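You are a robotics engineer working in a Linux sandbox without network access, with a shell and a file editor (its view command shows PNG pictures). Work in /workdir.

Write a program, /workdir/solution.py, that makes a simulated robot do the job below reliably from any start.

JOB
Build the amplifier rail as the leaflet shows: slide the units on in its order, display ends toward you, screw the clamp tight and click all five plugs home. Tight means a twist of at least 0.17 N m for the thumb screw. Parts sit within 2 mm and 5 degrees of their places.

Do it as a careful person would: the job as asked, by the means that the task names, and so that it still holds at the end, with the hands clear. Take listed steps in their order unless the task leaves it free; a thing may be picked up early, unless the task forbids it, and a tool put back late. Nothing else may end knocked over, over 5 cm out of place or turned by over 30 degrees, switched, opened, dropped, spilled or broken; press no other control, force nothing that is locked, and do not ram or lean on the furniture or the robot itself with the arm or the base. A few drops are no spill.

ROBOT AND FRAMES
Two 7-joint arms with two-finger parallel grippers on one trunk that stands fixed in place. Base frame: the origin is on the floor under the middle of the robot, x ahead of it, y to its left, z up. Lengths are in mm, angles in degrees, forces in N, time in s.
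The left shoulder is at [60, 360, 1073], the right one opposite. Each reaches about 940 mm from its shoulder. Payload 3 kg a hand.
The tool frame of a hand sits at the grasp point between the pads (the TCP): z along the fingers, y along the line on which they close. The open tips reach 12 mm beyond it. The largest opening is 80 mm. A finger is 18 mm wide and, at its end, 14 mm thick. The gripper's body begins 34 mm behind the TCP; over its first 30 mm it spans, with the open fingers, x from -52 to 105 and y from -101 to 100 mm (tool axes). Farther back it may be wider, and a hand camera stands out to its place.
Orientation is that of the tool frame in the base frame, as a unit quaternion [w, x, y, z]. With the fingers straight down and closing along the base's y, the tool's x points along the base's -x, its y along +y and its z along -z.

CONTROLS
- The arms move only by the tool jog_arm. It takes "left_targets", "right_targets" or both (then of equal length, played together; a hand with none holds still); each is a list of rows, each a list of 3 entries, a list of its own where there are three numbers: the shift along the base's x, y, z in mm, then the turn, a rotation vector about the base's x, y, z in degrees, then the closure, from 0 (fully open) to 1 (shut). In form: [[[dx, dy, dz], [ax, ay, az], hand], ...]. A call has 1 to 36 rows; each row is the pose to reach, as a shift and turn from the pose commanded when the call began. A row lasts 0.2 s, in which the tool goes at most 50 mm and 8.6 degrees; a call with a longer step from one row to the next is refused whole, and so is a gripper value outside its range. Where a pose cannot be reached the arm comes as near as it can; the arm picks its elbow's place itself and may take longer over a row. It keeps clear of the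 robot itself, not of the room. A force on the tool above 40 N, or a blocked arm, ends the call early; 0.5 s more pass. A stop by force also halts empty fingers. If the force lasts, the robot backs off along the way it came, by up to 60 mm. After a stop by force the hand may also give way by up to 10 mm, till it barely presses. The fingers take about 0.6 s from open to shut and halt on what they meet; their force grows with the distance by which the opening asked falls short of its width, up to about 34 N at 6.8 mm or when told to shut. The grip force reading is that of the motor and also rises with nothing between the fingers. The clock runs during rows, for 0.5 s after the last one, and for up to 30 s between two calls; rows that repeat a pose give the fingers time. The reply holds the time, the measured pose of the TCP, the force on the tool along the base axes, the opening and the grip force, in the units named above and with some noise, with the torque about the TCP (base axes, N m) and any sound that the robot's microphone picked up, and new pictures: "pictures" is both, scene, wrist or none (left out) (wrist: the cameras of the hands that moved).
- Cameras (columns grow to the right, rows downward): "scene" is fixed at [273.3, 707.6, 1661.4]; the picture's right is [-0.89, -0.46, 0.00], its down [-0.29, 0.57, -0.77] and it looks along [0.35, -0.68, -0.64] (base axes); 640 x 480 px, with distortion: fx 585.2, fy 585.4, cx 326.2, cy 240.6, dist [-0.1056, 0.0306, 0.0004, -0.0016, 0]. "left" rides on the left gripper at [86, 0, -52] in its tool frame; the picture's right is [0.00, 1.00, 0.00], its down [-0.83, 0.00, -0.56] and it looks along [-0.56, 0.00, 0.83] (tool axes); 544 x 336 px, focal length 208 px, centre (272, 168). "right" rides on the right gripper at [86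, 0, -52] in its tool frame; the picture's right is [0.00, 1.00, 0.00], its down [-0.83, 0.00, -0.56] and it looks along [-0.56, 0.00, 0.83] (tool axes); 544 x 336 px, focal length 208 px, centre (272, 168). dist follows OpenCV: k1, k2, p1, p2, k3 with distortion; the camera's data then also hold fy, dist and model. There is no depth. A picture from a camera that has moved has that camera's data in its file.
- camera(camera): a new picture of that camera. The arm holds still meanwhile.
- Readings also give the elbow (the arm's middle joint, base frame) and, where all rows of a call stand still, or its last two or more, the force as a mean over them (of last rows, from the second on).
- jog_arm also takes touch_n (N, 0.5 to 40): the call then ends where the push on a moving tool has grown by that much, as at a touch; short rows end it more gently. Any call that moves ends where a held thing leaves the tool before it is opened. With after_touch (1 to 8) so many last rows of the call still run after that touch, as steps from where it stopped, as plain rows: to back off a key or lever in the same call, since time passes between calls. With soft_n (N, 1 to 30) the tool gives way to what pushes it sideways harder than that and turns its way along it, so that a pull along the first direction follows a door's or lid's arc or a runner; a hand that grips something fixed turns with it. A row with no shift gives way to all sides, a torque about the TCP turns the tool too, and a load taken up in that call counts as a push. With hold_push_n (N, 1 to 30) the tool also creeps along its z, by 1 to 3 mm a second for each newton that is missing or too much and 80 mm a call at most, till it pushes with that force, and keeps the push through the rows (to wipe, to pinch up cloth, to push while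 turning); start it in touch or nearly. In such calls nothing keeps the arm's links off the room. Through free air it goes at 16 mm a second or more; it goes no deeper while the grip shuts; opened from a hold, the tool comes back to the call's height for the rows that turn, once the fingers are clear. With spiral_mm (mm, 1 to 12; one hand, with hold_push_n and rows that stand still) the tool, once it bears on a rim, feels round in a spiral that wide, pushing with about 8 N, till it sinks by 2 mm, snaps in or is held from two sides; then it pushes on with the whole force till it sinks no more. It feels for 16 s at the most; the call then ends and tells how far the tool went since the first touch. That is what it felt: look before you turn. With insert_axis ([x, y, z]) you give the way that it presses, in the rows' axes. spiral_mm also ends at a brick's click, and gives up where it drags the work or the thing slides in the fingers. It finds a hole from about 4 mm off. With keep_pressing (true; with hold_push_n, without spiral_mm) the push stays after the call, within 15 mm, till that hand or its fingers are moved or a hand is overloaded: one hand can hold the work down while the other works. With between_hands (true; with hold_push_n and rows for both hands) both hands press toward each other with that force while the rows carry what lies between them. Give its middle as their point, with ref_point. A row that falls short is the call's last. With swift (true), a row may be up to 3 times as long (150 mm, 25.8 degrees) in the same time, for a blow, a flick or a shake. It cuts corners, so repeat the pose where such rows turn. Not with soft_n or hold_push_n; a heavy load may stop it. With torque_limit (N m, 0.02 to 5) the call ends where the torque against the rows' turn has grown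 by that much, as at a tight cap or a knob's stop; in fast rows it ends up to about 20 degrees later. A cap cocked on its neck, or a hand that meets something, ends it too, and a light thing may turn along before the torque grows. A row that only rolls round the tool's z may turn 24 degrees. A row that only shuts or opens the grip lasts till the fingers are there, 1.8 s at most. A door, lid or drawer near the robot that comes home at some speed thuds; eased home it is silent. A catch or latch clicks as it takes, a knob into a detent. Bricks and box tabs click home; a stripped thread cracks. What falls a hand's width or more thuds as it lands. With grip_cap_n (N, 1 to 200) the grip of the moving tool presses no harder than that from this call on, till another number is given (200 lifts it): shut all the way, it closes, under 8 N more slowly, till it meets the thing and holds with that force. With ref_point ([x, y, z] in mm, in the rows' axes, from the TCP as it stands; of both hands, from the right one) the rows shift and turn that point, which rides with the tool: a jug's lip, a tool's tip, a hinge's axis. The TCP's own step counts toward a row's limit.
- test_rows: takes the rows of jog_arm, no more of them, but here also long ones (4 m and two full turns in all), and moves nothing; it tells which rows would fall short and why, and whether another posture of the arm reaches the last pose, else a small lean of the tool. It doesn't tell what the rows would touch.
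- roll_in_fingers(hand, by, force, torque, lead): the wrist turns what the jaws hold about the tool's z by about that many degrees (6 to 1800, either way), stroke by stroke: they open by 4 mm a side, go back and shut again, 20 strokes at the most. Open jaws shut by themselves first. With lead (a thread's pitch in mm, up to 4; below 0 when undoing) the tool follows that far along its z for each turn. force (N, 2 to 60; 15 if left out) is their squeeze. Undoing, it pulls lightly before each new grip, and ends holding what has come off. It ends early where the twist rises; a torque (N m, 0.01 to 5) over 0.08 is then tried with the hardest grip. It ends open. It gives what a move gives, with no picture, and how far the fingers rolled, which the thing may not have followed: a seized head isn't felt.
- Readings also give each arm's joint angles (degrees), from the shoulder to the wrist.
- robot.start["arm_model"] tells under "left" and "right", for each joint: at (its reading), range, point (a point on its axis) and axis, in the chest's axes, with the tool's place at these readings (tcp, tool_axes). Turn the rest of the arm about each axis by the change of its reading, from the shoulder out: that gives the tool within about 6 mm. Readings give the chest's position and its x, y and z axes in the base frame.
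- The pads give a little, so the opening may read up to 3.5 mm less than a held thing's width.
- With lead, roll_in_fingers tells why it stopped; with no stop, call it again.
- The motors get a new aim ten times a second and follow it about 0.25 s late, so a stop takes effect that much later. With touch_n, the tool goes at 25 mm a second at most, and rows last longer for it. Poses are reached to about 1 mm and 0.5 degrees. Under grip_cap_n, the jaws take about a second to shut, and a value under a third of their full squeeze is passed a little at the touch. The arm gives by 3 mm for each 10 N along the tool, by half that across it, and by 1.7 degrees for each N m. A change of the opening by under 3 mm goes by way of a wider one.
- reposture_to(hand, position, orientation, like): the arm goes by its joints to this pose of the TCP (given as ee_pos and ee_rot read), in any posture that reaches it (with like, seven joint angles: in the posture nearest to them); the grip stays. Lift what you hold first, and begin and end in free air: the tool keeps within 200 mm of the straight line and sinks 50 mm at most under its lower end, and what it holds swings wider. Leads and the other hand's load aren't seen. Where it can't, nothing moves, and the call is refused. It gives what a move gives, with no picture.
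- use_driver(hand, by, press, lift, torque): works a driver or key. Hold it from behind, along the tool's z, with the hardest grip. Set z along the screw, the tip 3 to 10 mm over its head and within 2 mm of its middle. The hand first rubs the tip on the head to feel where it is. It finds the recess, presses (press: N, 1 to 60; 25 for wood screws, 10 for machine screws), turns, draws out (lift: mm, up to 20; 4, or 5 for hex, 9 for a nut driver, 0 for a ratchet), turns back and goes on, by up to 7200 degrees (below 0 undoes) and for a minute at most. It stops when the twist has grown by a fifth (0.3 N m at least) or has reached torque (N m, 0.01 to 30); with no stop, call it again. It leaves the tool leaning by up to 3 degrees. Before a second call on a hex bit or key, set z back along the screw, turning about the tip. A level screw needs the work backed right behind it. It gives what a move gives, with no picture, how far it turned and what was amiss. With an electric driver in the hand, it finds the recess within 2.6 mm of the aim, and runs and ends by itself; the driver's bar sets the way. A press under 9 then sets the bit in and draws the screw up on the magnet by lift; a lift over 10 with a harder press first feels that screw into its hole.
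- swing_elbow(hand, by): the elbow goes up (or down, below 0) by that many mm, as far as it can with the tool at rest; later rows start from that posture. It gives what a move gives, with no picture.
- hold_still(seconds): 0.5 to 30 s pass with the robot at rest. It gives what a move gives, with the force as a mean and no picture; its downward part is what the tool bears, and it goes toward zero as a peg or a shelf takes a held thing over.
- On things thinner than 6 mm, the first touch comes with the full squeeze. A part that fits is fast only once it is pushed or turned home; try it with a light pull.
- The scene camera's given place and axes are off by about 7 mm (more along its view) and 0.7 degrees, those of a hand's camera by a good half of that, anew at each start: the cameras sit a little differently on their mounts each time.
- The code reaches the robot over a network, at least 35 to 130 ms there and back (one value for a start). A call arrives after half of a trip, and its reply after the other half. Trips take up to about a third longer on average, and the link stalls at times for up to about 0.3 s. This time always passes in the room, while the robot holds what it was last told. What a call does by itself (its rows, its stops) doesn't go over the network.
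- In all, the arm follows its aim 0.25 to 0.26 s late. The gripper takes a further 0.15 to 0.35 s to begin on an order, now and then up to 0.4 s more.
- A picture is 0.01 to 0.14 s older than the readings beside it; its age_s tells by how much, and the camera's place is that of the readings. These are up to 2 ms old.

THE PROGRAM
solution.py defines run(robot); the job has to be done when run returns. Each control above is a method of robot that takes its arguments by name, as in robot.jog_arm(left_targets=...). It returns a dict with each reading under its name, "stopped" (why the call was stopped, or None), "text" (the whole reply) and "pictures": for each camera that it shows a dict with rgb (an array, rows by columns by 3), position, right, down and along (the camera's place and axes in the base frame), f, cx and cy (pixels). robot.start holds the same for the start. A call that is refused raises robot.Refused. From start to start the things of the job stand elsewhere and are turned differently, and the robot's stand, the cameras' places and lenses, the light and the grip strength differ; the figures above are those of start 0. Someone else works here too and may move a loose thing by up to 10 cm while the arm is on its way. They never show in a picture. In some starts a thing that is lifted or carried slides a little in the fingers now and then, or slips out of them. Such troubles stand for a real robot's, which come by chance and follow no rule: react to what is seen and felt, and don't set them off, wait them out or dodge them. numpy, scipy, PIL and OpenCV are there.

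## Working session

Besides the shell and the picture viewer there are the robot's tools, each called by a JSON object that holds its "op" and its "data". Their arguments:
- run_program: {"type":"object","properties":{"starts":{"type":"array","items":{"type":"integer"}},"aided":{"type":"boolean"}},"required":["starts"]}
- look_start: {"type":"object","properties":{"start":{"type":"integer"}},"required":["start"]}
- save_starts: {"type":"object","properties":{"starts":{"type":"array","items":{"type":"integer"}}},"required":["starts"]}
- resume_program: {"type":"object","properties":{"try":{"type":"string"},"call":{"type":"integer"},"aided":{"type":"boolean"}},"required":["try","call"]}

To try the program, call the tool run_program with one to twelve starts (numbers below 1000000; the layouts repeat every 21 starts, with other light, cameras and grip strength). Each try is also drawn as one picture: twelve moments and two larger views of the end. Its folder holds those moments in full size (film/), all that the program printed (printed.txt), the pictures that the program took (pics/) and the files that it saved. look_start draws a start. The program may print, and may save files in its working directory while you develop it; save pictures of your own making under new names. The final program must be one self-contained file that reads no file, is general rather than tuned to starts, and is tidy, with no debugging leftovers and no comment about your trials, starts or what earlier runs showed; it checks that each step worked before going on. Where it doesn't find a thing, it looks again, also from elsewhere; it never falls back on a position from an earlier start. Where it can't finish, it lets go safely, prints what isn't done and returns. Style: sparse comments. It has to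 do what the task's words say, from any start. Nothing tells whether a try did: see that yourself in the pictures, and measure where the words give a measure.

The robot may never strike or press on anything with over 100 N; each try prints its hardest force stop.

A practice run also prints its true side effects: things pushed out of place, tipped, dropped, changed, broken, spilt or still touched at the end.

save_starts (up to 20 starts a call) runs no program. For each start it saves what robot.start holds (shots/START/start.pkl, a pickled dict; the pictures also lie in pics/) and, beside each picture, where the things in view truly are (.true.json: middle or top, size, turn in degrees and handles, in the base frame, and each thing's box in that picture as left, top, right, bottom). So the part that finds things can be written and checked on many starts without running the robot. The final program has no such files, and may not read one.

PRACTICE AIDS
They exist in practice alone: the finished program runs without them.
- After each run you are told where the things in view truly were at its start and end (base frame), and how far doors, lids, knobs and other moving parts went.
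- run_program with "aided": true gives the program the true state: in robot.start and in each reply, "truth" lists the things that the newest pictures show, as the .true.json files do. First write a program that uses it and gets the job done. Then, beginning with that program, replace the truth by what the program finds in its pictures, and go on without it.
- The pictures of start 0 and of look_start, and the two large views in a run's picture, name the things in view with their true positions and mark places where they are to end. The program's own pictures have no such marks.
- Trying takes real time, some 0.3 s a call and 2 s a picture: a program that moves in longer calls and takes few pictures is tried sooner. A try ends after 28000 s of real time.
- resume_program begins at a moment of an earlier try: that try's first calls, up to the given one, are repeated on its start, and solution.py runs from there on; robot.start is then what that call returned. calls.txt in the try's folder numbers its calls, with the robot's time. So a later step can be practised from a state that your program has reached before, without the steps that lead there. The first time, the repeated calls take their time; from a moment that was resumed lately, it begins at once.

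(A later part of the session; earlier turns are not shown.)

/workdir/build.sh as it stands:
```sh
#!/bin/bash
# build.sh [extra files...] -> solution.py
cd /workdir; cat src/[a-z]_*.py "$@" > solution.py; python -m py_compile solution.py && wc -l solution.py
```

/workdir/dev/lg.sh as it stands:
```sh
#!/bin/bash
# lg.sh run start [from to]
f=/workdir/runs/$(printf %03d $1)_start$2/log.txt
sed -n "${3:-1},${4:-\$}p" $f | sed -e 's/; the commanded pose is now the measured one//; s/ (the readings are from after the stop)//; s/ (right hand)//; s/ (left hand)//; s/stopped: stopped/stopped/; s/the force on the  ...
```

```bash
cd /workdir/dev; W=160 ./lg.sh 39 4051 | sed -n 1,110p
```

```text
 0 survey 0
 4 reposture [-18, 17, 0]
 6 = None elbow [222.4 414.9 1355.] [-18. 17. -1. 107. 0. 56. -19.] 0s
 63 take_stock [view, view, view] [[514.61 944.69]
 [-731.1 176.94]]
 63 = None 
 rail@[76.4 -0. 23.1] yaw-90 tilt0 q0.74/0.76
 leaflet@[143.9 204. 123.7] yaw-88 tilt30 q0.00/0.44
 board@[-139.9 -9.5 13.] yaw90 tilt0 q0.66/0.58
 gateway@[470.4 58.1 18.1] yaw124 tilt0 q0.53/0.53
 blue amplifier@[293.1 16.4 18.8] yaw-21 tilt0 q0.89/0.59
 red amplifier@[197.1 -103.1 18.8] yaw85 tilt0 q0.88/0.61
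 yellow amplifier@[450.7 -157. 18.8] yaw-31 tilt0 q0.85/0.60
 teal amplifier@[325.1 72. 18.8] yaw13 tilt0 q0.88/0.61
 end unit@[208.2 5.3 18.] yaw69 tilt0 q0.74/0.60
 clamp@[380.3 -7.2 10.] yaw111 tilt0 q0.89/0.67
 screw@[-58.6 65.8 8.8] yaw54 tilt79 q0.58/0.53
 green plug@[-42.7 16. 12.] yaw-174 tilt0 q0.60/0.48
 white plug@[22. 94.3 5.] yaw-87 tilt90 q0.63/0.58
 white plug@[-61.5 -78.7 12.] yaw142 tilt0 q0.66/0.53
 white plug@[-226.2 -110.8 12.] yaw-79 tilt0 q0.60/0.45
 white plug@[-217.7 25.9 12.] yaw84 tilt0 q0.48/0.44 missing [] mounts [-1.45 -0.22 4.49 0.06 0.07 0.13] [0.88 1.71 0.13 -0.88 -0.52 0.45] 30s
 63 slide_on gateway on the rail
 63 plan_shift green plug@[-42.7 16. 12.] yaw-174 tilt0 q0.60/0.48 3
 63 = [right, grip[0. -0. 19.] z[0. 0. -1.] w12, pose[0. -150. -0.]] 0s
 63 hover right green plug@[-42.7 16. 12.] yaw-174 tilt0 q0.60/0.48 grip[0. -0. 19.] z[0. 0. -1.] w12 3
 103 pic 16
 103 seen green plug@[-42.3 16.4 12.] yaw-172 tilt0 q0.53/0.69
 103 = [green plug@[-42.3 16.4 12.] yaw-172 tilt0 q0.53/0.69, view] 0s
 103 grasp right green plug@[-42.3 16.4 12.] yaw-172 tilt0 q0.60/0.48 grip[0. -0. 19.] z[0. 0. -1.] w12
 112 = None w 11.3 F [-0.1 0.2 0.4] 0s
 114 put_down right pose[0. -150. -0.]
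 118 pic 17
 118 = view green plug@[0.9 -150.5 41.8] yaw160 tilt3 q0.60/0.66 grip[0.9 0.5 17.9] z[-0. 0.04 -1.] w12 w 11.2 0s
 122 > r [-0.2 -150.5 18.3] load [-0.4 -149.6 0.4] F [-0.4 -0.6 0.1] w 11.3 elbow 188.0 | stopped in row 6: touch
 126 plan_shift white plug@[22. 94.3 5.] yaw-87 tilt90 q0.63/0.58 3
 126 = [right, grip[-10.2 -3.2 12.] z[0.97 0.26 0.] w24, pose[93.2 -147.9 5.]] 1s
 126 hover right white plug@[22. 94.3 5.] yaw-87 tilt90 q0.63/0.58 grip[-10.2 -3.2 12.] z[0.97 0.26 0.] w24 3
 133 pic 18
 133 seen white plug@[22.1 94.8 5.] yaw-87 tilt90 q0.61/0.74
 133 = [white plug@[22.1 94.8 5.] yaw-87 tilt90 q0.61/0.74, view] 0s
 133 grasp right white plug@[22.1 94.8 5.] yaw-87 tilt90 q0.63/0.58 grip[-10.2 -3.2 12.] z[0.97 0.26 0.] w24
 142 = None w 22.5 F [-0.5 0.4 0.5] 0s
 144 put_down right pose[93.2 -147.9 5.]
 148 pic 19
 148 = view white plug@[105. -151.1 32.9] yaw-100 tilt90 q0.63/0.49 grip[-9.8 -2.6 11.2] z[0.96 0.29 -0.] w24 w 22.5 0s
 153 > r [104. -151.7 16.3] load [93.5 -147.3 6.4] F [0. 0.2 0.1] w 22.5 elbow 136.4 | stopped in row 8: touch
 157 plan_shift screw@[-58.6 65.8 8.8] yaw54 tilt79 q0.58/0.53 3
 157 plan_shift screw@[-58.6 65.8 8.8] yaw54 tilt79 q0.58/0.53 1.5
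 157 plan_shift screw@[-58.6 65.8 8.8] yaw54 tilt79 q0.58/0.53 1.5
 157 = [right, grip[-4.4 0. 29.9] z[0.98 0. -0.2] w59 rough, pose[-101.7 -128.2 3.1]] 1s
 157 hover right screw@[-58.6 65.8 8.8] yaw54 tilt79 q0.58/0.53 grip[-4.4 0. 29.9] z[0.98 0. -0.2] w59 rough 1.5
 165 pic 20
 165 seen screw@[-58.1 64.8 8.8] yaw52 tilt79 q0.53/0.55
 165 = [screw@[-58.1 64.8 8.8] yaw52 tilt79 q0.53/0.55, view] 0s
 165 grasp right screw@[-58.1 64.8 8.8] yaw52 tilt79 q0.58/0.53 grip[-4.4 0. 29.9] z[0.98 0. -0.2] w59 rough
 175 = None w 10.3 F [0. 0.7 -0.9] 0s
 176 put_down right pose[-101.7 -128.2 3.1]
 186 > r [-118.8 -150.2 12.9] load [-101.1 -128.5 2.7] F [-0.1 0.9 0.9] w 10.3 elbow 132.5 | stopped in row 9: touch
 189 views_of [574.4 -18.69 748.8]
 198 pic 21
 202 pic 22
 205 pic 23
 205 = [view, view, view] 1s
 205 take_stock [view, view, view] [[514.61 724.4]
 [-168.69 131.31]]
 205 = None 
 rail@[76.4 -0. 23.1] yaw-90 tilt0 q0.74/0.76
 leaflet@[143.9 204. 123.7] yaw-88 tilt30 q0.00/0.44
 board@[-139.6 -9.4 13.] yaw90 tilt0 q0.66/0.58
 gateway@[470.4 58.1 18.1] yaw124 tilt0 q0.53/0.53
 blue amplifier@[293.1 16.4 18.8] yaw-21 tilt0 q0.89/0.59
 red amplifier@[197.1 -103.1 18.8] yaw85 tilt0 q0.88/0.61
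 yellow amplifier@[450.7 -157. 18.8] yaw-31 tilt0 q0.85/0.60
 teal amplifier@[325.1 72. 18.8] yaw13 tilt0 q0.88/0.61
 end unit@[208.2 5.3 18.] yaw69 tilt0 q0.74/0.60
 clamp@[380.3 -7.2 10.] yaw111 tilt0 q0.89/0.67
 white plug@[-61.5 -78.7 12.] yaw142 tilt0 q0.66/0.53
 white plug@[-226.2 -110.8 12.] yaw-79 tilt0 q0.60/0.45
 white plug@[-217.7 25.9 12.] yaw84 tilt0 q0.48/0.44
 green plug@[-0.4 -149.6 12.] yaw160 tilt0 q0.00/0.00
 white plug@[105.3 -149.4 5.] yaw-100 tilt90 q0.00/0.00
 screw@[-117.3 -150. 8.8] yaw90 tilt79 q0.67/0.53 missing [] mounts [-1.45 -0.22 4.49 0.06 0.07 0.13] [0.88 1.71 0.13 -0.88 -0.52 0.45] 1s
 205 look_for screw
 205 plan_shift white plug@[-61.5 -78.7 12.] yaw142 tilt0 q0.66/0.53 3
 205 = [left, grip[0. 0. 19.] z[0. -0. -1.] w10, pose[-45. -105. 0.]] 0s
 205 hover left white plug@[-61.5 -78.7 12.] yaw142 tilt0 q0.66/0.53 grip[0. 0. 19.] z[0. -0. -1.] w10 3
 211 pic 24
 211 seen white plug@[-61.5 -78.7 12.] yaw137 tilt0 q0.66/0.55
 211 = [white plug@[-61.5 -78.7 12.] yaw137 tilt0 q0.66/0.55, view] 0s
 211 grasp left white plug@[-61.5 -78.7 12.] yaw137 tilt0 q0.66/0.53 grip[0. 0. 19.] z[0. -0. -1.] w10
 220 = None w 9.6 F [-0.2 0.7 -1.2] 0s
 222 put_down left pose[-45. -105. 0.]
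 226 pic 25
 226 = view white plug@[-46.1 -105.8 45.6] yaw180 tilt2 q0.66/0.51 grip[0.2 -0.5 18.8] z[-0. 0.03 -1.] w10 w 9.6 0s
 231 > l [-45.6 -106.1 18.9] load [-45.2 -106. 0.1] F [-0.3 0.5 -0.2] w 9.6 elbow -355.6 | stopped in row 7: touch
 235 plan_shift white plug@[105.3 -149.4 5.] yaw-100 tilt90 q0.00/0.00 3
 235 = [right, grip[-11.1 0. 19.8] z[0.71 -0. -0.71] w18, pose[-139.6 -9.4 26.]] 0s
 235 hover right white plug@[105.3 -149.4 5.] yaw-100 tilt90 q0.00/0.00 grip[-11.1 0. 19.8] z[0.71 -0. -0.71] w18 3
 246 pic 26
 246 seen white plug@[105.2 -148.3 5.] yaw-100 tilt90 q0.77/0.83
 246 = [white plug@[105.2 -148.3 5.] yaw-100 tilt90 q0.77/0.83, view] 0s
 246 grasp right white plug@[105.2 -148.3 5.] yaw-100 tilt90 q0.00/0.00 grip[-11.1 0. 19.8] z[0.71 -0. -0.71] w18
 256 = None w 16.9 F [-0.3 0.1 -0.4] 0s
 257 put_down right pose[-139.6 -9.4 26.]
 261 > r [-24.2 -75.2 77.3] load [-41.4 -76. 59.3] F [0.1 0.1 0.3] w 0.0 elbow 215.7 | stopped in row 16: the held thing left the tool
 261 !! stopped in row 16: the held thing left the tool
 261 !! stopped in row 16: the held thing left the tool
 261 recover stopped in row 16: the held thing left the tool
 265 views_of [654.68 -104.09 806.45]
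```

```bash
cd /workdir; sed -n '75,150p' runs/038_start4051/calls.txt | tr '\n' ';'; cat > solution.py <<'EOF'
def run(robot):
    print(robot.start["text"])
EOF
```

```text
75 162.9 s camera;76 164.7 s jog_arm;77 165.7 s jog_arm;78 166.7 s jog_arm;79 167.7 s jog_arm;80 170.3 s jog_arm;81 171.3 s jog_arm;82 172.7 s jog_arm;83 176.5 s jog_arm;84 177.7 s jog_arm;85 180.1 s jog_arm;86 181.8 s jog_arm;87 183.4 s jog_arm;88 185.4 s jog_arm;89 186.2 s jog_arm;90 189.8 s jog_arm;91 193.5 s jog_arm;92 193.6 s camera;93 197.0 s jog_arm;94 197.1 s camera;95 200.5 s jog_arm;96 200.6 s camera;97 206.2 s jog_arm;98 207.4 s jog_arm;99 210.4 s jog_arm;100 212.8 s jog_arm;101 212.8 s camera;102 213.9 s jog_arm;103 215.6 s jog_arm;104 215.7 s camera;105 219.2 s jog_arm;106 219.3 s camera;107 224.5 s jog_arm;108 228.9 s jog_arm;109 229.9 s jog_arm;110 230.9 s jog_arm;111 233.6 s jog_arm;112 233.7 s camera;113 235.5 s jog_arm;114 236.7 s jog_arm;115 237.7 s jog_arm;116 238.7 s jog_arm;117 241.3 s jog_arm;118 242.9 s jog_arm;119 244.3 s jog_arm;120 246.8 s jog_arm;121 248.0 s jog_arm;122 248.1 s camera;123 251.2 s jog_arm;124 253.2 s jog_arm;125 254.8 s jog_arm;126 256.8 s jog_arm;127 257.8 s jog_arm;128 261.8 s jog_arm;129 265.6 s jog_arm;130 268.4 s jog_arm;131 268.5 s camera;132 270.4 s jog_arm;133 271.4 s jog_arm;134 272.4 s jog_arm;135 273.4 s jog_arm;136 275.9 s jog_arm;137 278.0 s jog_arm;138 279.4 s jog_arm;139 285.1 s jog_arm;140 286.1 s jog_arm;141 287.7 s jog_arm;142 287.8 s camera;143 290.4 s jog_arm;144 292.4 s jog_arm;145 294.0 s jog_arm;146 296.0 s jog_arm;147 296.9 s jog_arm;148 301.3 s jog_arm;149 304.3 s jog_arm;150 304.4 s camera;
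```

{"op": "resume_program", "data": {"try": "038_start4051", "call": 149}}

```text
start 4051: the program ran to its end; ended at 304 s after 0 calls; force stops 1, the hardest at 40 N; side effects: none; picture: runs/040_start4051/film.png
truly, at the start (base frame, mm): gateway unit middle [783.0, -608.0, 758.0], turned 124.0 degrees; rail amplifier middle [741.0, -431.0, 759.0], turned -21.0 degrees; rail amplifier middle [622.0, -335.0, 759.0], turned 84.0 degrees; rail amplifier middle [568.0, -588.0, 759.0], turned -31.0 degrees; rail amplifier middle [797.0, -463.0, 759.0], turned 13.0 degrees; end unit middle [730.0, -346.0, 758.0], turned 69.0 degrees; end clamp middle [718.0, -518.0, 750.0], turned -69.0 degrees; terminal plug middle [741.0, -95.0, 752.0], turned -173.0 degrees; amplifier plug middle [646.0, -76.0, 752.0], turned -38.0 degrees; amplifier plug middle [750.0, 80.0, 752.0], turned -95.0 degrees; amplifier plug middle [613.0, 88.0, 752.0], turned -78.0 degrees; amplifier plug middle [819.0, -160.0, 745.0], turned -47.0 degrees; thumb screw middle [791.0, -79.0, 748.0], turned 140.0 degrees
truly, at the end (base frame, mm): gateway unit middle [783.0, -608.0, 758.0], turned 124.0 degrees; rail amplifier middle [741.0, -431.0, 759.0], turned -21.0 degrees; rail amplifier middle [622.0, -335.0, 759.0], turned 84.0 degrees; rail amplifier middle [568.0, -588.0, 759.0], turned -31.0 degrees; rail amplifier middle [797.0, -463.0, 759.0], turned 13.0 degrees; end unit middle [730.0, -346.0, 758.0], turned 69.0 degrees; end clamp middle [718.0, -518.0, 750.0], turned -69.0 degrees; terminal plug middle [575.0, -138.0, 752.0], turned 160.0 degrees; amplifier plug middle [620.0, -93.0, 752.0], turned 0.0 degrees; amplifier plug middle [750.0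, 80.0, 752.0], turned -95.0 degrees; amplifier plug middle [613.0, 88.0, 752.0], turned -78.0 degrees; amplifier plug middle [714.0, 2.0, 778.0], turned 60.0 degrees; thumb screw middle [571.0, -13.0, 749.0], turned -167.0 degrees; blue work shorts middle [673.0, 565.0, 743.0]; amplifier rail leaflet middle [945.0, -280.0, 873.0], turned -88.0 degrees
clock: 304.3
left_ee_pos: [649.5, 561.4, 1000.5]
left_ee_rot: [-0.002, 0.001, 1.0, 0.0]
left_contact_force: [0.5, 1.0, 0.8]
left_wrist_torque: [0.01, 0.04, 0.0]
left_grip_width: 15.6
left_grasp_force: 0.1
left_joint angles: [-28.3, 17.0, 10.3, 106.9, -3.7, 56.6, -16.5]
left_elbow: [215.5, 428.8, 1349.8]
right_ee_pos: [784.2, -609.2, 810.0]
right_ee_rot: [-0.002, 0.467, 0.884, 0.001]
right_contact_force: [-0.1, 0.1, 0.5]
right_wrist_torque: [-0.03, 0.04, -0.05]
right_grip_width: 80.1
right_grasp_force: 0.2
right_joint angles: [-4.3, 62.2, -23.8, 63.9, 24.9, 58.8, 26.2]
right_elbow: [372.4, -416.1, 1157.0]
right joints allow a turn about the tool's z of: [100.0, -260.0]
chest position: [-0.2, -0.3, 1073.1]
chest axes: [[1.0, 0.0, 0.0], [0.0, 1.0, 0.0], [0.0, 0.0, 1.0]]
stops so far: 1, the hardest at 40 N
```

{"op": "resume_program", "data": {"try": "038_start4051", "call": 81}}

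```text
start 4051: the program ran to its end; ended at 171 s after 0 calls; force stops 1, the hardest at 40 N; side effects: none; picture: runs/041_start4051/film.png
truly, at the start (base frame, mm): gateway unit middle [783.0, -608.0, 758.0], turned 124.0 degrees; rail amplifier middle [741.0, -431.0, 759.0], turned -21.0 degrees; rail amplifier middle [622.0, -335.0, 759.0], turned 84.0 degrees; rail amplifier middle [568.0, -588.0, 759.0], turned -31.0 degrees; rail amplifier middle [797.0, -463.0, 759.0], turned 13.0 degrees; end unit middle [730.0, -346.0, 758.0], turned 69.0 degrees; end clamp middle [718.0, -518.0, 750.0], turned -69.0 degrees; terminal plug middle [741.0, -95.0, 752.0], turned -173.0 degrees; amplifier plug middle [646.0, -76.0, 752.0], turned -38.0 degrees; amplifier plug middle [750.0, 80.0, 752.0], turned -95.0 degrees; amplifier plug middle [613.0, 88.0, 752.0], turned -78.0 degrees; amplifier plug middle [819.0, -160.0, 745.0], turned -47.0 degrees; thumb screw middle [791.0, -79.0, 748.0], turned 140.0 degrees
truly, at the end (base frame, mm): gateway unit middle [783.0, -608.0, 758.0], turned 124.0 degrees; rail amplifier middle [741.0, -431.0, 759.0], turned -21.0 degrees; rail amplifier middle [622.0, -335.0, 759.0], turned 84.0 degrees; rail amplifier middle [568.0, -588.0, 759.0], turned -31.0 degrees; rail amplifier middle [797.0, -463.0, 759.0], turned 13.0 degrees; end unit middle [730.0, -346.0, 758.0], turned 69.0 degrees; end clamp middle [718.0, -518.0, 750.0], turned -69.0 degrees; terminal plug middle [575.0, -138.0, 752.0], turned 160.0 degrees; amplifier plug middle [646.0, -76.0, 752.0], turned -38.0 degrees; amplifier plug middle [750.0, 80.0, 752.0], turned -95.0 degrees; amplifier plug middle [613.0, 88.0, 752.0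], turned -78.0 degrees; amplifier plug middle [574.0, -243.0, 745.0], turned -100.0 degrees; thumb screw middle [794.0, -79.0, 749.0], turned 108.0 degrees; plug board middle [715.0, 2.0, 753.0], turned -90.0 degrees; blue work shorts middle [673.0, 565.0, 743.0]; amplifier rail leaflet middle [945.0, -280.0, 873.0], turned -88.0 degrees
clock: 171.3
left_ee_pos: [645.8, 559.2, 994.9]
left_ee_rot: [0.001, -0.001, 1.0, -0.004]
left_contact_force: [0.5, 1.1, 0.8]
left_mean force: [0.19, 0.56, -0.03]
left_wrist_torque: [-0.01, 0.02, -0.02]
left_grip_width: 80.2
left_grasp_force: 0.0
left_joint angles: [-14.6, 16.5, -4.6, 108.3, 2.2, 55.4, -20.2]
left_elbow: [219.8, 409.0, 1352.2]
right_ee_pos: [789.4, -80.9, 752.4]
right_ee_rot: [0.0, -0.077, 0.997, -0.001]
right_contact_force: [-0.1, -1.3, 1.8]
right_mean force: [-0.85, -0.45, 2.88]
right_wrist_torque: [0.02, 0.05, 0.01]
right_grip_width: 32.2
right_grasp_force: 0.1
right_joint angles: [17.3, 71.2, 7.0, 51.8, -7.9, 57.4, 15.0]
right_elbow: [366.5, -255.4, 1096.9]
right joints allow a turn about the tool's z of: [110.0, -230.0]
chest position: [-0.2, -0.3, 1073.1]
chest axes: [[1.0, 0.0, 0.0], [0.0, 1.0, 0.0], [0.0, 0.0, 1.0]]
stops so far: 1, the hardest at 40 N
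stopped in row 1 (right hand): the force on the tool passed its limit at 40 N (the readings are from after the stop); the commanded pose is now the measured one
```

```bash
cd /workdir; ./build.sh; md5sum solution.py final_038.py.txt; rm final_038.py.txt
```

```text
2047 solution.py
660362c2020906bc7fe0de5c8e749ade  solution.py
660362c2020906bc7fe0de5c8e749ade  final_038.py.txt
```

{"op": "run_program", "data": {"starts": [6049,6051,6052,6055,6056,6058,6061,6062,6064,6066,6067,6068]}}

```text
start 6049: the program ran to its end; ended at 1000 s after 485 calls; force stops 0; side effects: none; picture: runs/042_start6049/film.png
truly, at the start (base frame, mm): gateway unit middle [569.0, -199.0, 758.0], turned 172.0 degrees; rail amplifier middle [687.0, -368.0, 759.0], turned 121.0 degrees; rail amplifier middle [705.0, -299.0, 759.0], turned 66.0 degrees; rail amplifier middle [657.0, -219.0, 759.0], turned 46.0 degrees; rail amplifier middle [636.0, -125.0, 759.0], turned -149.0 degrees; end unit middle [696.0, -449.0, 758.0], turned 166.0 degrees; end clamp middle [821.0, -500.0, 750.0], turned -17.0 degrees; terminal plug middle [818.0, 31.0, 752.0], turned -88.0 degrees; amplifier plug middle [582.0, -95.0, 752.0], turned -150.0 degrees; amplifier plug middle [762.0, -127.0, 758.0], turned -150.0 degrees; amplifier plug middle [806.0, -114.0, 752.0], turned 81.0 degrees; amplifier plug middle [674.0, 200.0, 752.0], turned 8.0 degrees; thumb screw middle [587.0, 162.0, 748.0], turned -74.0 degrees; plug board middle [715.0, 102.0, 753.0], turned -90.0 degrees
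truly, at the end (base frame, mm): gateway unit middle [725.0, -51.0, 773.0], turned -90.0 degrees; rail amplifier middle [725.0, -69.0, 774.0], turned -90.0 degrees; rail amplifier middle [725.0, -81.0, 774.0], turned -90.0 degrees; rail amplifier middle [725.0, -93.0, 774.0], turned -90.0 degrees; rail amplifier middle [725.0, -105.0, 774.0], turned -90.0 degrees; end unit middle [725.0, -117.0, 773.0], turned -90.0 degrees; end clamp middle [725.0, -132.0, 765.0], turned 90.0 degrees; terminal plug middle [749.0, -51.0, 796.0], turned -89.0 degrees; amplifier plug middle [749.0, -105.0, 795.0], turned -90.0 degrees; amplifier plug middle [748.0, -93.0, 795.0], turned -91.0 degrees; amplifier plug middle [749.0, -81.0, 795.0], turned 91.0 degrees; amplifier plug middle [748.0, -69.0, 795.0], turned 90.0 degrees; thumb screw middle [725.0, -131.0, 782.0], turned -44.0 degrees; blue work shorts middle [673.0, 665.0, 743.0]
The rail is built.

start 6051: the program ran to its end; ended at 1011 s after 480 calls; force stops 0; side effects: none; picture: runs/042_start6051/film.png
truly, at the start (base frame, mm): gateway unit middle [826.0, -518.0, 758.0], turned -6.0 degrees; rail amplifier middle [630.0, -412.0, 759.0], turned -140.0 degrees; rail amplifier middle [642.0, -323.0, 759.0], turned -178.0 degrees; rail amplifier middle [750.0, -460.0, 759.0], turned 111.0 degrees; rail amplifier middle [639.0, -201.0, 759.0], turned 101.0 degrees; end unit middle [794.0, -232.0, 758.0], turned -179.0 degrees; end clamp middle [579.0, -313.0, 750.0], turned 168.0 degrees; terminal plug middle [678.0, 162.0, 752.0], turned -177.0 degrees; amplifier plug middle [794.0, -156.0, 752.0], turned 0.0 degrees; amplifier plug middle [577.0, -85.0, 752.0], turned -143.0 degrees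; amplifier plug middle [807.0, 72.0, 752.0], turned -90.0 degrees; amplifier plug middle [688.0, -114.0, 758.0], turned -109.0 degrees; thumb screw middle [790.0, -39.0, 748.0], turned -72.0 degrees; plug board middle [715.0, 52.0, 753.0], turned -90.0 degrees
truly, at the end (base frame, mm): gateway unit middle [725.0, -100.0, 773.0], turned -90.0 degrees; rail amplifier middle [725.0, -118.0, 774.0], turned -90.0 degrees; rail amplifier middle [725.0, -130.0, 774.0], turned -90.0 degrees; rail amplifier middle [725.0, -142.0, 774.0], turned -90.0 degrees; rail amplifier middle [725.0, -154.0, 774.0], turned -90.0 degrees; end unit middle [725.0, -166.0, 773.0], turned -90.0 degrees; end clamp middle [725.0, -181.0, 765.0], turned -90.0 degrees; terminal plug middle [748.0, -100.0, 796.0], turned 89.0 degrees; amplifier plug middle [748.0, -154.0, 795.0], turned 90.0 degrees; amplifier plug middle [748.0, -142.0, 795.0], turned -90.0 degrees; amplifier plug middle [748.0, -118.0, 795.0], turned 90.0 degrees; amplifier plug middle [748.0, -130.0, 795.0], turned -89.0 degrees; thumb screw middle [725.0, -181.0, 782.0], turned -78.0 degrees; blue work shorts middle [673.0, 615.0, 743.0]; amplifier rail leaflet middle [941.0, -160.0, 873.0], turned -88.0 degrees
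Trying again: the screw is not where it was
The rail is built.

start 6052: the program ran to its end; ended at 1058 s after 502 calls; force stops 0; side effects: none; picture: runs/042_start6052/film.png
truly, at the start (base frame, mm): gateway unit middle [636.0, -104.0, 758.0], turned 37.0 degrees; rail amplifier middle [682.0, -286.0, 759.0], turned 6.0 degrees; rail amplifier middle [788.0, -338.0, 759.0], turned -72.0 degrees; rail amplifier middle [645.0, -529.0, 759.0], turned 171.0 degrees; rail amplifier middle [717.0, -433.0, 759.0], turned -89.0 degrees; end unit middle [746.0, -276.0, 758.0], turned 129.0 degrees; end clamp middle [606.0, -429.0, 750.0], turned 154.0 degrees; terminal plug middle [679.0, 113.0, 752.0], turned 119.0 degrees; amplifier plug middle [716.0, -132.0, 752.0], turned 103.0 degrees; amplifier plug middle [664.0, -184.0, 752.0], turned -140.0 degrees; amplifier plug middle [652.0, -11.0, 752.0], turned 103.0 degrees; amplifier plug middle [806.0, 18.0, 752.0], turned 33.0 degrees; thumb screw middle [624.0, 54.0, 748.0], turned 147.0 degrees; plug board middle [765.0, 102.0, 753.0], turned -90.0 degrees
truly, at the end (base frame, mm): gateway unit middle [775.0, -50.0, 773.0], turned -90.0 degrees; rail amplifier middle [775.0, -68.0, 774.0], turned -90.0 degrees; rail amplifier middle [775.0, -80.0, 774.0], turned -90.0 degrees; rail amplifier middle [775.0, -92.0, 774.0], turned -90.0 degrees; rail amplifier middle [775.0, -104.0, 774.0], turned -90.0 degrees; end unit middle [775.0, -116.0, 773.0], turned -90.0 degrees; end clamp middle [775.0, -131.0, 765.0], turned -90.0 degrees; terminal plug middle [798.0, -51.0, 796.0], turned -90.0 degrees; amplifier plug middle [798.0, -68.0, 795.0], turned 90.0 degrees; amplifier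 plug middle [798.0, -104.0, 795.0], turned -90.0 degrees; amplifier plug middle [799.0, -92.0, 795.0], turned -90.0 degrees; amplifier plug middle [798.0, -80.0, 795.0], turned 90.0 degrees; thumb screw middle [775.0, -131.0, 782.0], turned -14.0 degrees; amplifier rail leaflet middle [956.0, -179.0, 873.0], turned -95.0 degrees
The rail is built.

start 6055: the program ran to its end; ended at 1197 s after 595 calls; force stops 0; side effects: none; picture: runs/042_start6055/film.png
truly, at the start (base frame, mm): gateway unit middle [785.0, -287.0, 758.0], turned 124.0 degrees; rail amplifier middle [560.0, -146.0, 759.0], turned -51.0 degrees; rail amplifier middle [819.0, -521.0, 759.0], turned 130.0 degrees; rail amplifier middle [719.0, -350.0, 759.0], turned -169.0 degrees; rail amplifier middle [581.0, -372.0, 759.0], turned 69.0 degrees; end unit middle [658.0, -203.0, 758.0], turned 175.0 degrees; end clamp middle [801.0, -193.0, 750.0], turned 49.0 degrees; terminal plug middle [583.0, 31.0, 752.0], turned -16.0 degrees; amplifier plug middle [694.0, -81.0, 758.0], turned -67.0 degrees; amplifier plug middle [637.0, 26.0, 745.0], turned -91.0 degrees; amplifier plug middle [797.0, -68.0, 752.0], turned 14.0 degrees; amplifier plug middle [655.0, -70.0, 752.0], turned 23.0 degrees; thumb screw middle [580.0, 69.0, 748.0], turned -78.0 degrees; plug board middle [735.0, 71.0, 753.0], turned -106.0 degrees
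truly, at the end (base frame, mm): gateway unit middle [725.0, -50.0, 773.0], turned -90.0 degrees; rail amplifier middle [725.0, -68.0, 774.0], turned -90.0 degrees; rail amplifier middle [725.0, -80.0, 774.0], turned -90.0 degrees; rail amplifier middle [725.0, -92.0, 774.0], turned -90.0 degrees; rail amplifier middle [725.0, -104.0, 774.0], turned -90.0 degrees; end unit middle [725.0, -116.0, 773.0], turned -90.0 degrees; end clamp middle [725.0, -131.0, 765.0], turned -90.0 degrees; terminal plug middle [749.0, -50.0, 795.0], turned -90.0 degrees; amplifier plug middle [749.0, -80.0, 795.0], turned 91.0 degrees; amplifier plug middle [749.0, -92.0, 795.0], turned -90.0 degrees; amplifier plug middle [748.0, -68.0, 795.0], turned 90.0 degrees; amplifier plug middle [749.0, -104.0, 795.0], turned -90.0 degrees; thumb screw middle [725.0, -131.0, 782.0], turned -44.0 degrees; blue work shorts middle [673.0, 665.0, 743.0]; amplifier rail leaflet middle [949.0, -171.0, 873.0], turned -92.0 degrees
Trying again: stopped in row 11 (right hand): the held thing left the tool
Trying again: the gateway is not where it was
Trying again: the screw is not where it was
The rail is built.

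start 6056: the program ran to its end; ended at 1519 s after 775 calls; force stops 0; side effects: none; picture: runs/042_start6056/film.png
truly, at the start (base frame, mm): gateway unit middle [836.0, -158.0, 758.0], turned 2.0 degrees; rail amplifier middle [622.0, -324.0, 759.0], turned 136.0 degrees; rail amplifier middle [776.0, -438.0, 759.0], turned 91.0 degrees; rail amplifier middle [642.0, -404.0, 759.0], turned 82.0 degrees; rail amplifier middle [635.0, -504.0, 759.0], turned -175.0 degrees; end unit middle [941.0, -393.0, 758.0], turned -17.0 degrees; end clamp middle [810.0, -301.0, 750.0], turned 66.0 degrees; terminal plug middle [666.0, -92.0, 752.0], turned 144.0 degrees; amplifier plug middle [678.0, 79.0, 752.0], turned 152.0 degrees; amplifier plug middle [667.0, -160.0, 752.0], turned 2.0 degrees; amplifier plug middle [688.0, 122.0, 745.0], turned -15.0 degrees; amplifier plug middle [664.0, -268.0, 752.0], turned 15.0 degrees; thumb screw middle [661.0, -51.0, 749.0], turned -146.0 degrees
truly, at the end (base frame, mm): gateway unit middle [775.0, -50.0, 773.0], turned -90.0 degrees; rail amplifier middle [775.0, -68.0, 774.0], turned -90.0 degrees; rail amplifier middle [775.0, -80.0, 774.0], turned -90.0 degrees; rail amplifier middle [775.0, -92.0, 774.0], turned -90.0 degrees; rail amplifier middle [775.0, -104.0, 774.0], turned -90.0 degrees; end unit middle [775.0, -116.0, 773.0], turned -90.0 degrees; end clamp middle [775.0, -132.0, 765.0], turned 91.0 degrees; terminal plug middle [798.0, -50.0, 795.0], turned -90.0 degrees; amplifier plug middle [798.0, -80.0, 795.0], turned 90.0 degrees; amplifier plug middle [799.0, -104.0, 795.0], turned 90.0 degrees; amplifier plug middle [798.0, -68.0, 795.0], turned -90.0 degrees; amplifier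 plug middle [799.0, -92.0, 795.0], turned 89.0 degrees; thumb screw middle [775.0, -131.0, 782.0], turned 60.0 degrees; amplifier rail leaflet middle [1003.0, -121.0, 873.0], turned -88.0 degrees
Trying again: no gateway was found
Trying again: no gateway was found
Trying again: the end unit may lie the other way round
The rail is built.

start 6058: the program ran to its end; ended at 1292 s after 671 calls; force stops 0; side effects: none; picture: runs/042_start6058/film.png
truly, at the start (base frame, mm): gateway unit middle [641.0, -171.0, 758.0], turned 26.0 degrees; rail amplifier middle [665.0, -344.0, 759.0], turned 46.0 degrees; rail amplifier middle [765.0, -302.0, 759.0], turned -113.0 degrees; rail amplifier middle [788.0, -185.0, 759.0], turned 13.0 degrees; rail amplifier middle [569.0, -420.0, 759.0], turned 169.0 degrees; end unit middle [675.0, -497.0, 758.0], turned 46.0 degrees; end clamp middle [622.0, -417.0, 750.0], turned 33.0 degrees; terminal plug middle [591.0, -75.0, 752.0], turned 77.0 degrees; amplifier plug middle [725.0, -131.0, 762.0], turned -69.0 degrees; amplifier plug middle [646.0, 1.0, 752.0], turned 101.0 degrees; amplifier plug middle [605.0, -22.0, 752.0], turned -167.0 degrees; amplifier plug middle [802.0, -103.0, 752.0], turned 155.0 degrees; thumb screw middle [565.0, 18.0, 748.0], turned 56.0 degrees; plug board middle [715.0, 52.0, 753.0], turned -90.0 degrees
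truly, at the end (base frame, mm): gateway unit middle [725.0, -100.0, 773.0], turned -90.0 degrees; rail amplifier middle [725.0, -118.0, 774.0], turned -90.0 degrees; rail amplifier middle [725.0, -130.0, 774.0], turned -90.0 degrees; rail amplifier middle [725.0, -143.0, 774.0], turned -90.0 degrees; rail amplifier middle [725.0, -155.0, 774.0], turned -90.0 degrees; end unit middle [725.0, -167.0, 773.0], turned -90.0 degrees; end clamp middle [725.0, -182.0, 765.0], turned 91.0 degrees; terminal plug middle [748.0, -100.0, 795.0], turned 90.0 degrees; amplifier plug middle [748.0, -143.0, 795.0], turned 90.0 degrees; amplifier plug middle [748.0, -119.0, 795.0], turned 90.0 degrees; amplifier plug middle [749.0, -155.0, 795.0], turned -90.0 degrees; amplifier plug middle [748.0, -131.0, 795.0], turned -90.0 degrees; thumb screw middle [725.0, -181.0, 782.0], turned -76.0 degrees; blue work shorts middle [673.0, 615.0, 743.0]; amplifier rail leaflet middle [964.0, -187.0, 873.0], turned -92.0 degrees
Trying again: the white plug has left the fingers
Trying again: stopped in row 4 (right hand): the force on the tool changed by as much as was asked
Trying again: the screw is not where it was
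Trying again: stopped in row 2 (right hand): the held thing left the tool
Trying again: stopped in row 2 (right hand): the held thing left the tool
The rail is built.

start 6061: the program ran to its end; ended at 1333 s after 657 calls; force stops 0; side effects: none; picture: runs/042_start6061/film.png
truly, at the start (base frame, mm): gateway unit middle [584.0, -341.0, 758.0], turned 116.0 degrees; rail amplifier middle [612.0, -630.0, 759.0], turned -166.0 degrees; rail amplifier middle [838.0, -532.0, 759.0], turned 154.0 degrees; rail amplifier middle [617.0, -436.0, 759.0], turned 176.0 degrees; rail amplifier middle [799.0, -231.0, 759.0], turned -18.0 degrees; end unit middle [615.0, -259.0, 758.0], turned -99.0 degrees; end clamp middle [700.0, -505.0, 750.0], turned -65.0 degrees; terminal plug middle [571.0, -136.0, 752.0], turned -66.0 degrees; amplifier plug middle [605.0, -220.0, 752.0], turned 24.0 degrees; amplifier plug middle [758.0, -191.0, 758.0], turned -166.0 degrees; amplifier plug middle [736.0, -362.0, 745.0], turned 168.0 degrees; amplifier plug middle [692.0, -277.0, 758.0], turned 48.0 degrees; thumb screw middle [815.0, 71.0, 748.0], turned -151.0 degrees; plug board middle [715.0, 2.0, 753.0], turned -90.0 degrees
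truly, at the end (base frame, mm): gateway unit middle [725.0, -150.0, 773.0], turned -90.0 degrees; rail amplifier middle [725.0, -168.0, 774.0], turned -90.0 degrees; rail amplifier middle [725.0, -180.0, 774.0], turned -90.0 degrees; rail amplifier middle [725.0, -192.0, 774.0], turned -90.0 degrees; rail amplifier middle [725.0, -204.0, 774.0], turned -90.0 degrees; end unit middle [725.0, -216.0, 773.0], turned -90.0 degrees; end clamp middle [725.0, -231.0, 765.0], turned 90.0 degrees; terminal plug middle [748.0, -150.0, 795.0], turned 89.0 degrees; amplifier plug middle [748.0, -168.0, 795.0], turned 90.0 degrees; amplifier plug middle [748.0, -180.0, 795.0], turned 90.0 degrees; amplifier plug middle [749.0, -204.0, 795.0], turned -90.0 degrees; amplifier plug middle [749.0, -192.0, 795.0], turned 90.0 degrees; thumb screw middle [725.0, -231.0, 782.0], turned 101.0 degrees; blue work shorts middle [673.0, 565.0, 743.0]; amplifier rail leaflet middle [953.0, -246.0, 873.0], turned -94.0 degrees
Trying again: the fingers met something by the white plug
Trying again: the teal amplifier is not where it was
The rail is built.

start 6062: the program ran to its end; ended at 1139 s after 565 calls; force stops 0; side effects: none; picture: runs/042_start6062/film.png
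truly, at the start (base frame, mm): gateway unit middle [632.0, -238.0, 758.0], turned 128.0 degrees; rail amplifier middle [800.0, -362.0, 759.0], turned 110.0 degrees; rail amplifier middle [702.0, -80.0, 759.0], turned -148.0 degrees; rail amplifier middle [655.0, -461.0, 759.0], turned 137.0 degrees; rail amplifier middle [672.0, -376.0, 759.0], turned -87.0 degrees; end unit middle [776.0, -478.0, 758.0], turned 142.0 degrees; end clamp middle [766.0, -294.0, 750.0], turned 25.0 degrees; terminal plug middle [748.0, 187.0, 746.0], turned 26.0 degrees; amplifier plug middle [735.0, 10.0, 752.0], turned -128.0 degrees; amplifier plug middle [643.0, -23.0, 752.0], turned -54.0 degrees; amplifier plug middle [602.0, 185.0, 752.0], turned -68.0 degrees; amplifier plug middle [835.0, -232.0, 752.0], turned -62.0 degrees; thumb screw middle [741.0, -174.0, 754.0], turned -151.0 degrees; plug board middle [661.0, 118.0, 753.0], turned -82.0 degrees
truly, at the end (base frame, mm): gateway unit middle [775.0, -50.0, 773.0], turned -90.0 degrees; rail amplifier middle [775.0, -68.0, 774.0], turned -90.0 degrees; rail amplifier middle [775.0, -80.0, 774.0], turned -90.0 degrees; rail amplifier middle [775.0, -92.0, 774.0], turned -90.0 degrees; rail amplifier middle [775.0, -104.0, 774.0], turned -90.0 degrees; end unit middle [775.0, -116.0, 773.0], turned -90.0 degrees; end clamp middle [775.0, -131.0, 765.0], turned -90.0 degrees; terminal plug middle [798.0, -50.0, 795.0], turned -90.0 degrees; amplifier plug middle [798.0, -105.0, 795.0], turned -91.0 degrees; amplifier plug middle [798.0, -92.0, 795.0], turned 90.0 degrees; amplifier plug middle [798.0, -68.0, 795.0], turned -90.0 degrees; amplifier plug middle [798.0, -80.0, 795.0], turned 89.0 degrees; thumb screw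 middle [775.0, -131.0, 782.0], turned 116.0 degrees; amplifier rail leaflet middle [1000.0, -168.0, 873.0], turned -89.0 degrees
Trying again: stopped in row 4 (right hand): the held thing left the tool
The rail is built.

start 6064: the program ran to its end; ended at 1118 s after 558 calls; force stops 0; side effects: none; picture: runs/042_start6064/film.png
truly, at the start (base frame, mm): gateway unit middle [776.0, -452.0, 758.0], turned -66.0 degrees; rail amplifier middle [651.0, -280.0, 759.0], turned 160.0 degrees; rail amplifier middle [574.0, -419.0, 759.0], turned -115.0 degrees; rail amplifier middle [625.0, -535.0, 759.0], turned 24.0 degrees; rail amplifier middle [592.0, -83.0, 759.0], turned -118.0 degrees; end unit middle [869.0, -512.0, 758.0], turned -165.0 degrees; end clamp middle [636.0, -203.0, 750.0], turned -89.0 degrees; terminal plug middle [649.0, 175.0, 752.0], turned 41.0 degrees; amplifier plug middle [635.0, -23.0, 752.0], turned -118.0 degrees; amplifier plug middle [840.0, 97.0, 752.0], turned -25.0 degrees; amplifier plug middle [588.0, -145.0, 752.0], turned 26.0 degrees; amplifier plug middle [864.0, 31.0, 745.0], turned 47.0 degrees; thumb screw middle [762.0, -341.0, 748.0], turned -52.0 degrees; plug board middle [751.0, 61.0, 753.0], turned -90.0 degrees
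truly, at the end (base frame, mm): gateway unit middle [725.0, -101.0, 773.0], turned -90.0 degrees; rail amplifier middle [725.0, -119.0, 774.0], turned -90.0 degrees; rail amplifier middle [725.0, -131.0, 774.0], turned -90.0 degrees; rail amplifier middle [725.0, -143.0, 774.0], turned -90.0 degrees; rail amplifier middle [725.0, -155.0, 774.0], turned -90.0 degrees; end unit middle [725.0, -167.0, 773.0], turned -90.0 degrees; end clamp middle [725.0, -182.0, 765.0], turned -90.0 degrees; terminal plug middle [748.0, -100.0, 795.0], turned 90.0 degrees; amplifier plug middle [749.0, -155.0, 795.0], turned -91.0 degrees; amplifier plug middle [749.0, -118.0, 795.0], turned 90.0 degrees; amplifier plug middle [749.0, -143.0, 795.0], turned 89.0 degrees; amplifier plug middle [748.0, -131.0, 795.0], turned -90.0 degrees; thumb screw middle [725.0, -181.0, 782.0], turned 106.0 degrees; blue work shorts middle [673.0, 615.0, 743.0]; amplifier rail leaflet middle [965.0, -172.0, 873.0], turned -93.0 degrees
Trying again: the white plug may lie the other way round
The rail is built.

start 6066: the program ran to its end; ended at 1225 s after 630 calls; force stops 0; side effects: none; picture: runs/042_start6066/film.png
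truly, at the start (base frame, mm): gateway unit middle [715.0, -371.0, 758.0], turned 98.0 degrees; rail amplifier middle [842.0, -132.0, 759.0], turned 7.0 degrees; rail amplifier middle [639.0, -202.0, 759.0], turned -162.0 degrees; rail amplifier middle [701.0, -533.0, 759.0], turned -117.0 degrees; rail amplifier middle [652.0, -277.0, 759.0], turned -98.0 degrees; end unit middle [848.0, -388.0, 758.0], turned -93.0 degrees; end clamp middle [648.0, -460.0, 750.0], turned -79.0 degrees; terminal plug middle [687.0, -39.0, 752.0], turned 139.0 degrees; amplifier plug middle [867.0, 15.0, 752.0], turned 160.0 degrees; amplifier plug middle [755.0, -31.0, 745.0], turned 58.0 degrees; amplifier plug middle [689.0, -190.0, 752.0], turned -57.0 degrees; amplifier plug middle [671.0, 12.0, 752.0], turned 75.0 degrees; thumb screw middle [857.0, 85.0, 748.0], turned -26.0 degrees; plug board middle [765.0, 52.0, 753.0], turned -90.0 degrees
truly, at the end (base frame, mm): gateway unit middle [775.0, -100.0, 773.0], turned -90.0 degrees; rail amplifier middle [775.0, -118.0, 774.0], turned -90.0 degrees; rail amplifier middle [775.0, -130.0, 774.0], turned -90.0 degrees; rail amplifier middle [775.0, -142.0, 774.0], turned -90.0 degrees; rail amplifier middle [775.0, -154.0, 774.0], turned -90.0 degrees; end unit middle [775.0, -166.0, 773.0], turned -90.0 degrees; end clamp middle [775.0, -181.0, 765.0], turned 90.0 degrees; terminal plug middle [799.0, -100.0, 795.0], turned -91.0 degrees; amplifier plug middle [798.0, -154.0, 795.0], turned -90.0 degrees; amplifier plug middle [799.0, -130.0, 795.0], turned 91.0 degrees; amplifier plug middle [798.0, -118.0, 795.0], turned 90.0 degrees; amplifier plug middle [798.0, -142.0, 795.0], turned 90.0 degrees; thumb screw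 middle [775.0, -181.0, 782.0], turned -33.0 degrees; blue work shorts middle [723.0, 615.0, 743.0]; amplifier rail leaflet middle [995.0, -128.0, 873.0], turned -89.0 degrees
Trying again: stopped in row 11 (right hand): the held thing left the tool
Trying again: stopped in row 11 (right hand): the held thing left the tool
Trying again: the screw is not where it was
The rail is built.

start 6067: the program ran to its end; ended at 1153 s after 565 calls; force stops 0; side effects: none; picture: runs/042_start6067/film.png
truly, at the start (base frame, mm): gateway unit middle [783.0, -608.0, 758.0], turned 124.0 degrees; rail amplifier middle [741.0, -431.0, 759.0], turned -21.0 degrees; rail amplifier middle [622.0, -335.0, 759.0], turned 84.0 degrees; rail amplifier middle [568.0, -588.0, 759.0], turned -31.0 degrees; rail amplifier middle [797.0, -463.0, 759.0], turned 13.0 degrees; end unit middle [730.0, -346.0, 758.0], turned 69.0 degrees; end clamp middle [718.0, -518.0, 750.0], turned -69.0 degrees; terminal plug middle [741.0, -95.0, 752.0], turned -173.0 degrees; amplifier plug middle [646.0, -76.0, 752.0], turned -38.0 degrees; amplifier plug middle [750.0, 80.0, 752.0], turned -95.0 degrees; amplifier plug middle [613.0, 88.0, 752.0], turned -78.0 degrees; amplifier plug middle [819.0, -160.0, 745.0], turned -47.0 degrees; thumb screw middle [791.0, -79.0, 748.0], turned 140.0 degrees; plug board middle [715.0, 2.0, 753.0], turned -90.0 degrees
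truly, at the end (base frame, mm): gateway unit middle [725.0, -150.0, 773.0], turned -90.0 degrees; rail amplifier middle [725.0, -168.0, 774.0], turned -90.0 degrees; rail amplifier middle [725.0, -180.0, 774.0], turned -90.0 degrees; rail amplifier middle [725.0, -192.0, 774.0], turned -90.0 degrees; rail amplifier middle [725.0, -204.0, 774.0], turned -90.0 degrees; end unit middle [725.0, -216.0, 773.0], turned -90.0 degrees; end clamp middle [725.0, -231.0, 765.0], turned -90.0 degrees; terminal plug middle [748.0, -150.0, 795.0], turned -90.0 degrees; amplifier plug middle [748.0, -204.0, 795.0], turned 90.0 degrees; amplifier plug middle [748.0, -180.0, 795.0], turned 90.0 degrees; amplifier plug middle [748.0, -168.0, 795.0], turned -90.0 degrees; amplifier plug middle [748.0, -192.0, 795.0], turned 90.0 degrees; thumb screw middle [725.0, -231.0, 782.0], turned -74.0 degrees; blue work shorts middle [673.0, 565.0, 743.0]; amplifier rail leaflet middle [945.0, -280.0, 873.0], turned -88.0 degrees
Trying again: the screw is not where it was
The rail is built.

start 6068: the program ran to its end; ended at 1148 s after 562 calls; force stops 0; side effects: none; picture: runs/042_start6068/film.png
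truly, at the start (base frame, mm): gateway unit middle [627.0, -184.0, 758.0], turned -91.0 degrees; rail amplifier middle [760.0, -411.0, 759.0], turned 110.0 degrees; rail amplifier middle [613.0, -347.0, 759.0], turned 89.0 degrees; rail amplifier middle [694.0, -493.0, 759.0], turned 33.0 degrees; rail amplifier middle [726.0, -327.0, 759.0], turned -5.0 degrees; end unit middle [595.0, -414.0, 758.0], turned -143.0 degrees; end clamp middle [938.0, -450.0, 750.0], turned -80.0 degrees; terminal plug middle [623.0, -136.0, 752.0], turned 180.0 degrees; amplifier plug middle [560.0, -119.0, 752.0], turned 159.0 degrees; amplifier plug middle [601.0, 114.0, 752.0], turned 51.0 degrees; amplifier plug middle [567.0, -54.0, 752.0], turned -55.0 degrees; amplifier plug middle [667.0, -128.0, 752.0], turned -111.0 degrees; thumb screw middle [779.0, 33.0, 748.0], turned 177.0 degrees; plug board middle [669.0, 61.0, 753.0], turned -57.0 degrees
truly, at the end (base frame, mm): gateway unit middle [725.0, -100.0, 773.0], turned -90.0 degrees; rail amplifier middle [725.0, -118.0, 774.0], turned -90.0 degrees; rail amplifier middle [725.0, -130.0, 774.0], turned -90.0 degrees; rail amplifier middle [725.0, -142.0, 774.0], turned -90.0 degrees; rail amplifier middle [725.0, -154.0, 774.0], turned -90.0 degrees; end unit middle [725.0, -166.0, 773.0], turned -90.0 degrees; end clamp middle [725.0, -181.0, 765.0], turned -90.0 degrees; terminal plug middle [749.0, -100.0, 795.0], turned -91.0 degrees; amplifier plug middle [748.0, -130.0, 795.0], turned -90.0 degrees; amplifier plug middle [749.0, -118.0, 795.0], turned 90.0 degrees; amplifier plug middle [749.0, -142.0, 795.0], turned 90.0 degrees; amplifier plug middle [748.0, -154.0, 795.0], turned -90.0 degrees; thumb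 screw middle [725.0, -181.0, 782.0], turned -75.0 degrees; blue work shorts middle [673.0, 615.0, 743.0]
Trying again: the screw is not where it was
The rail is built.
```

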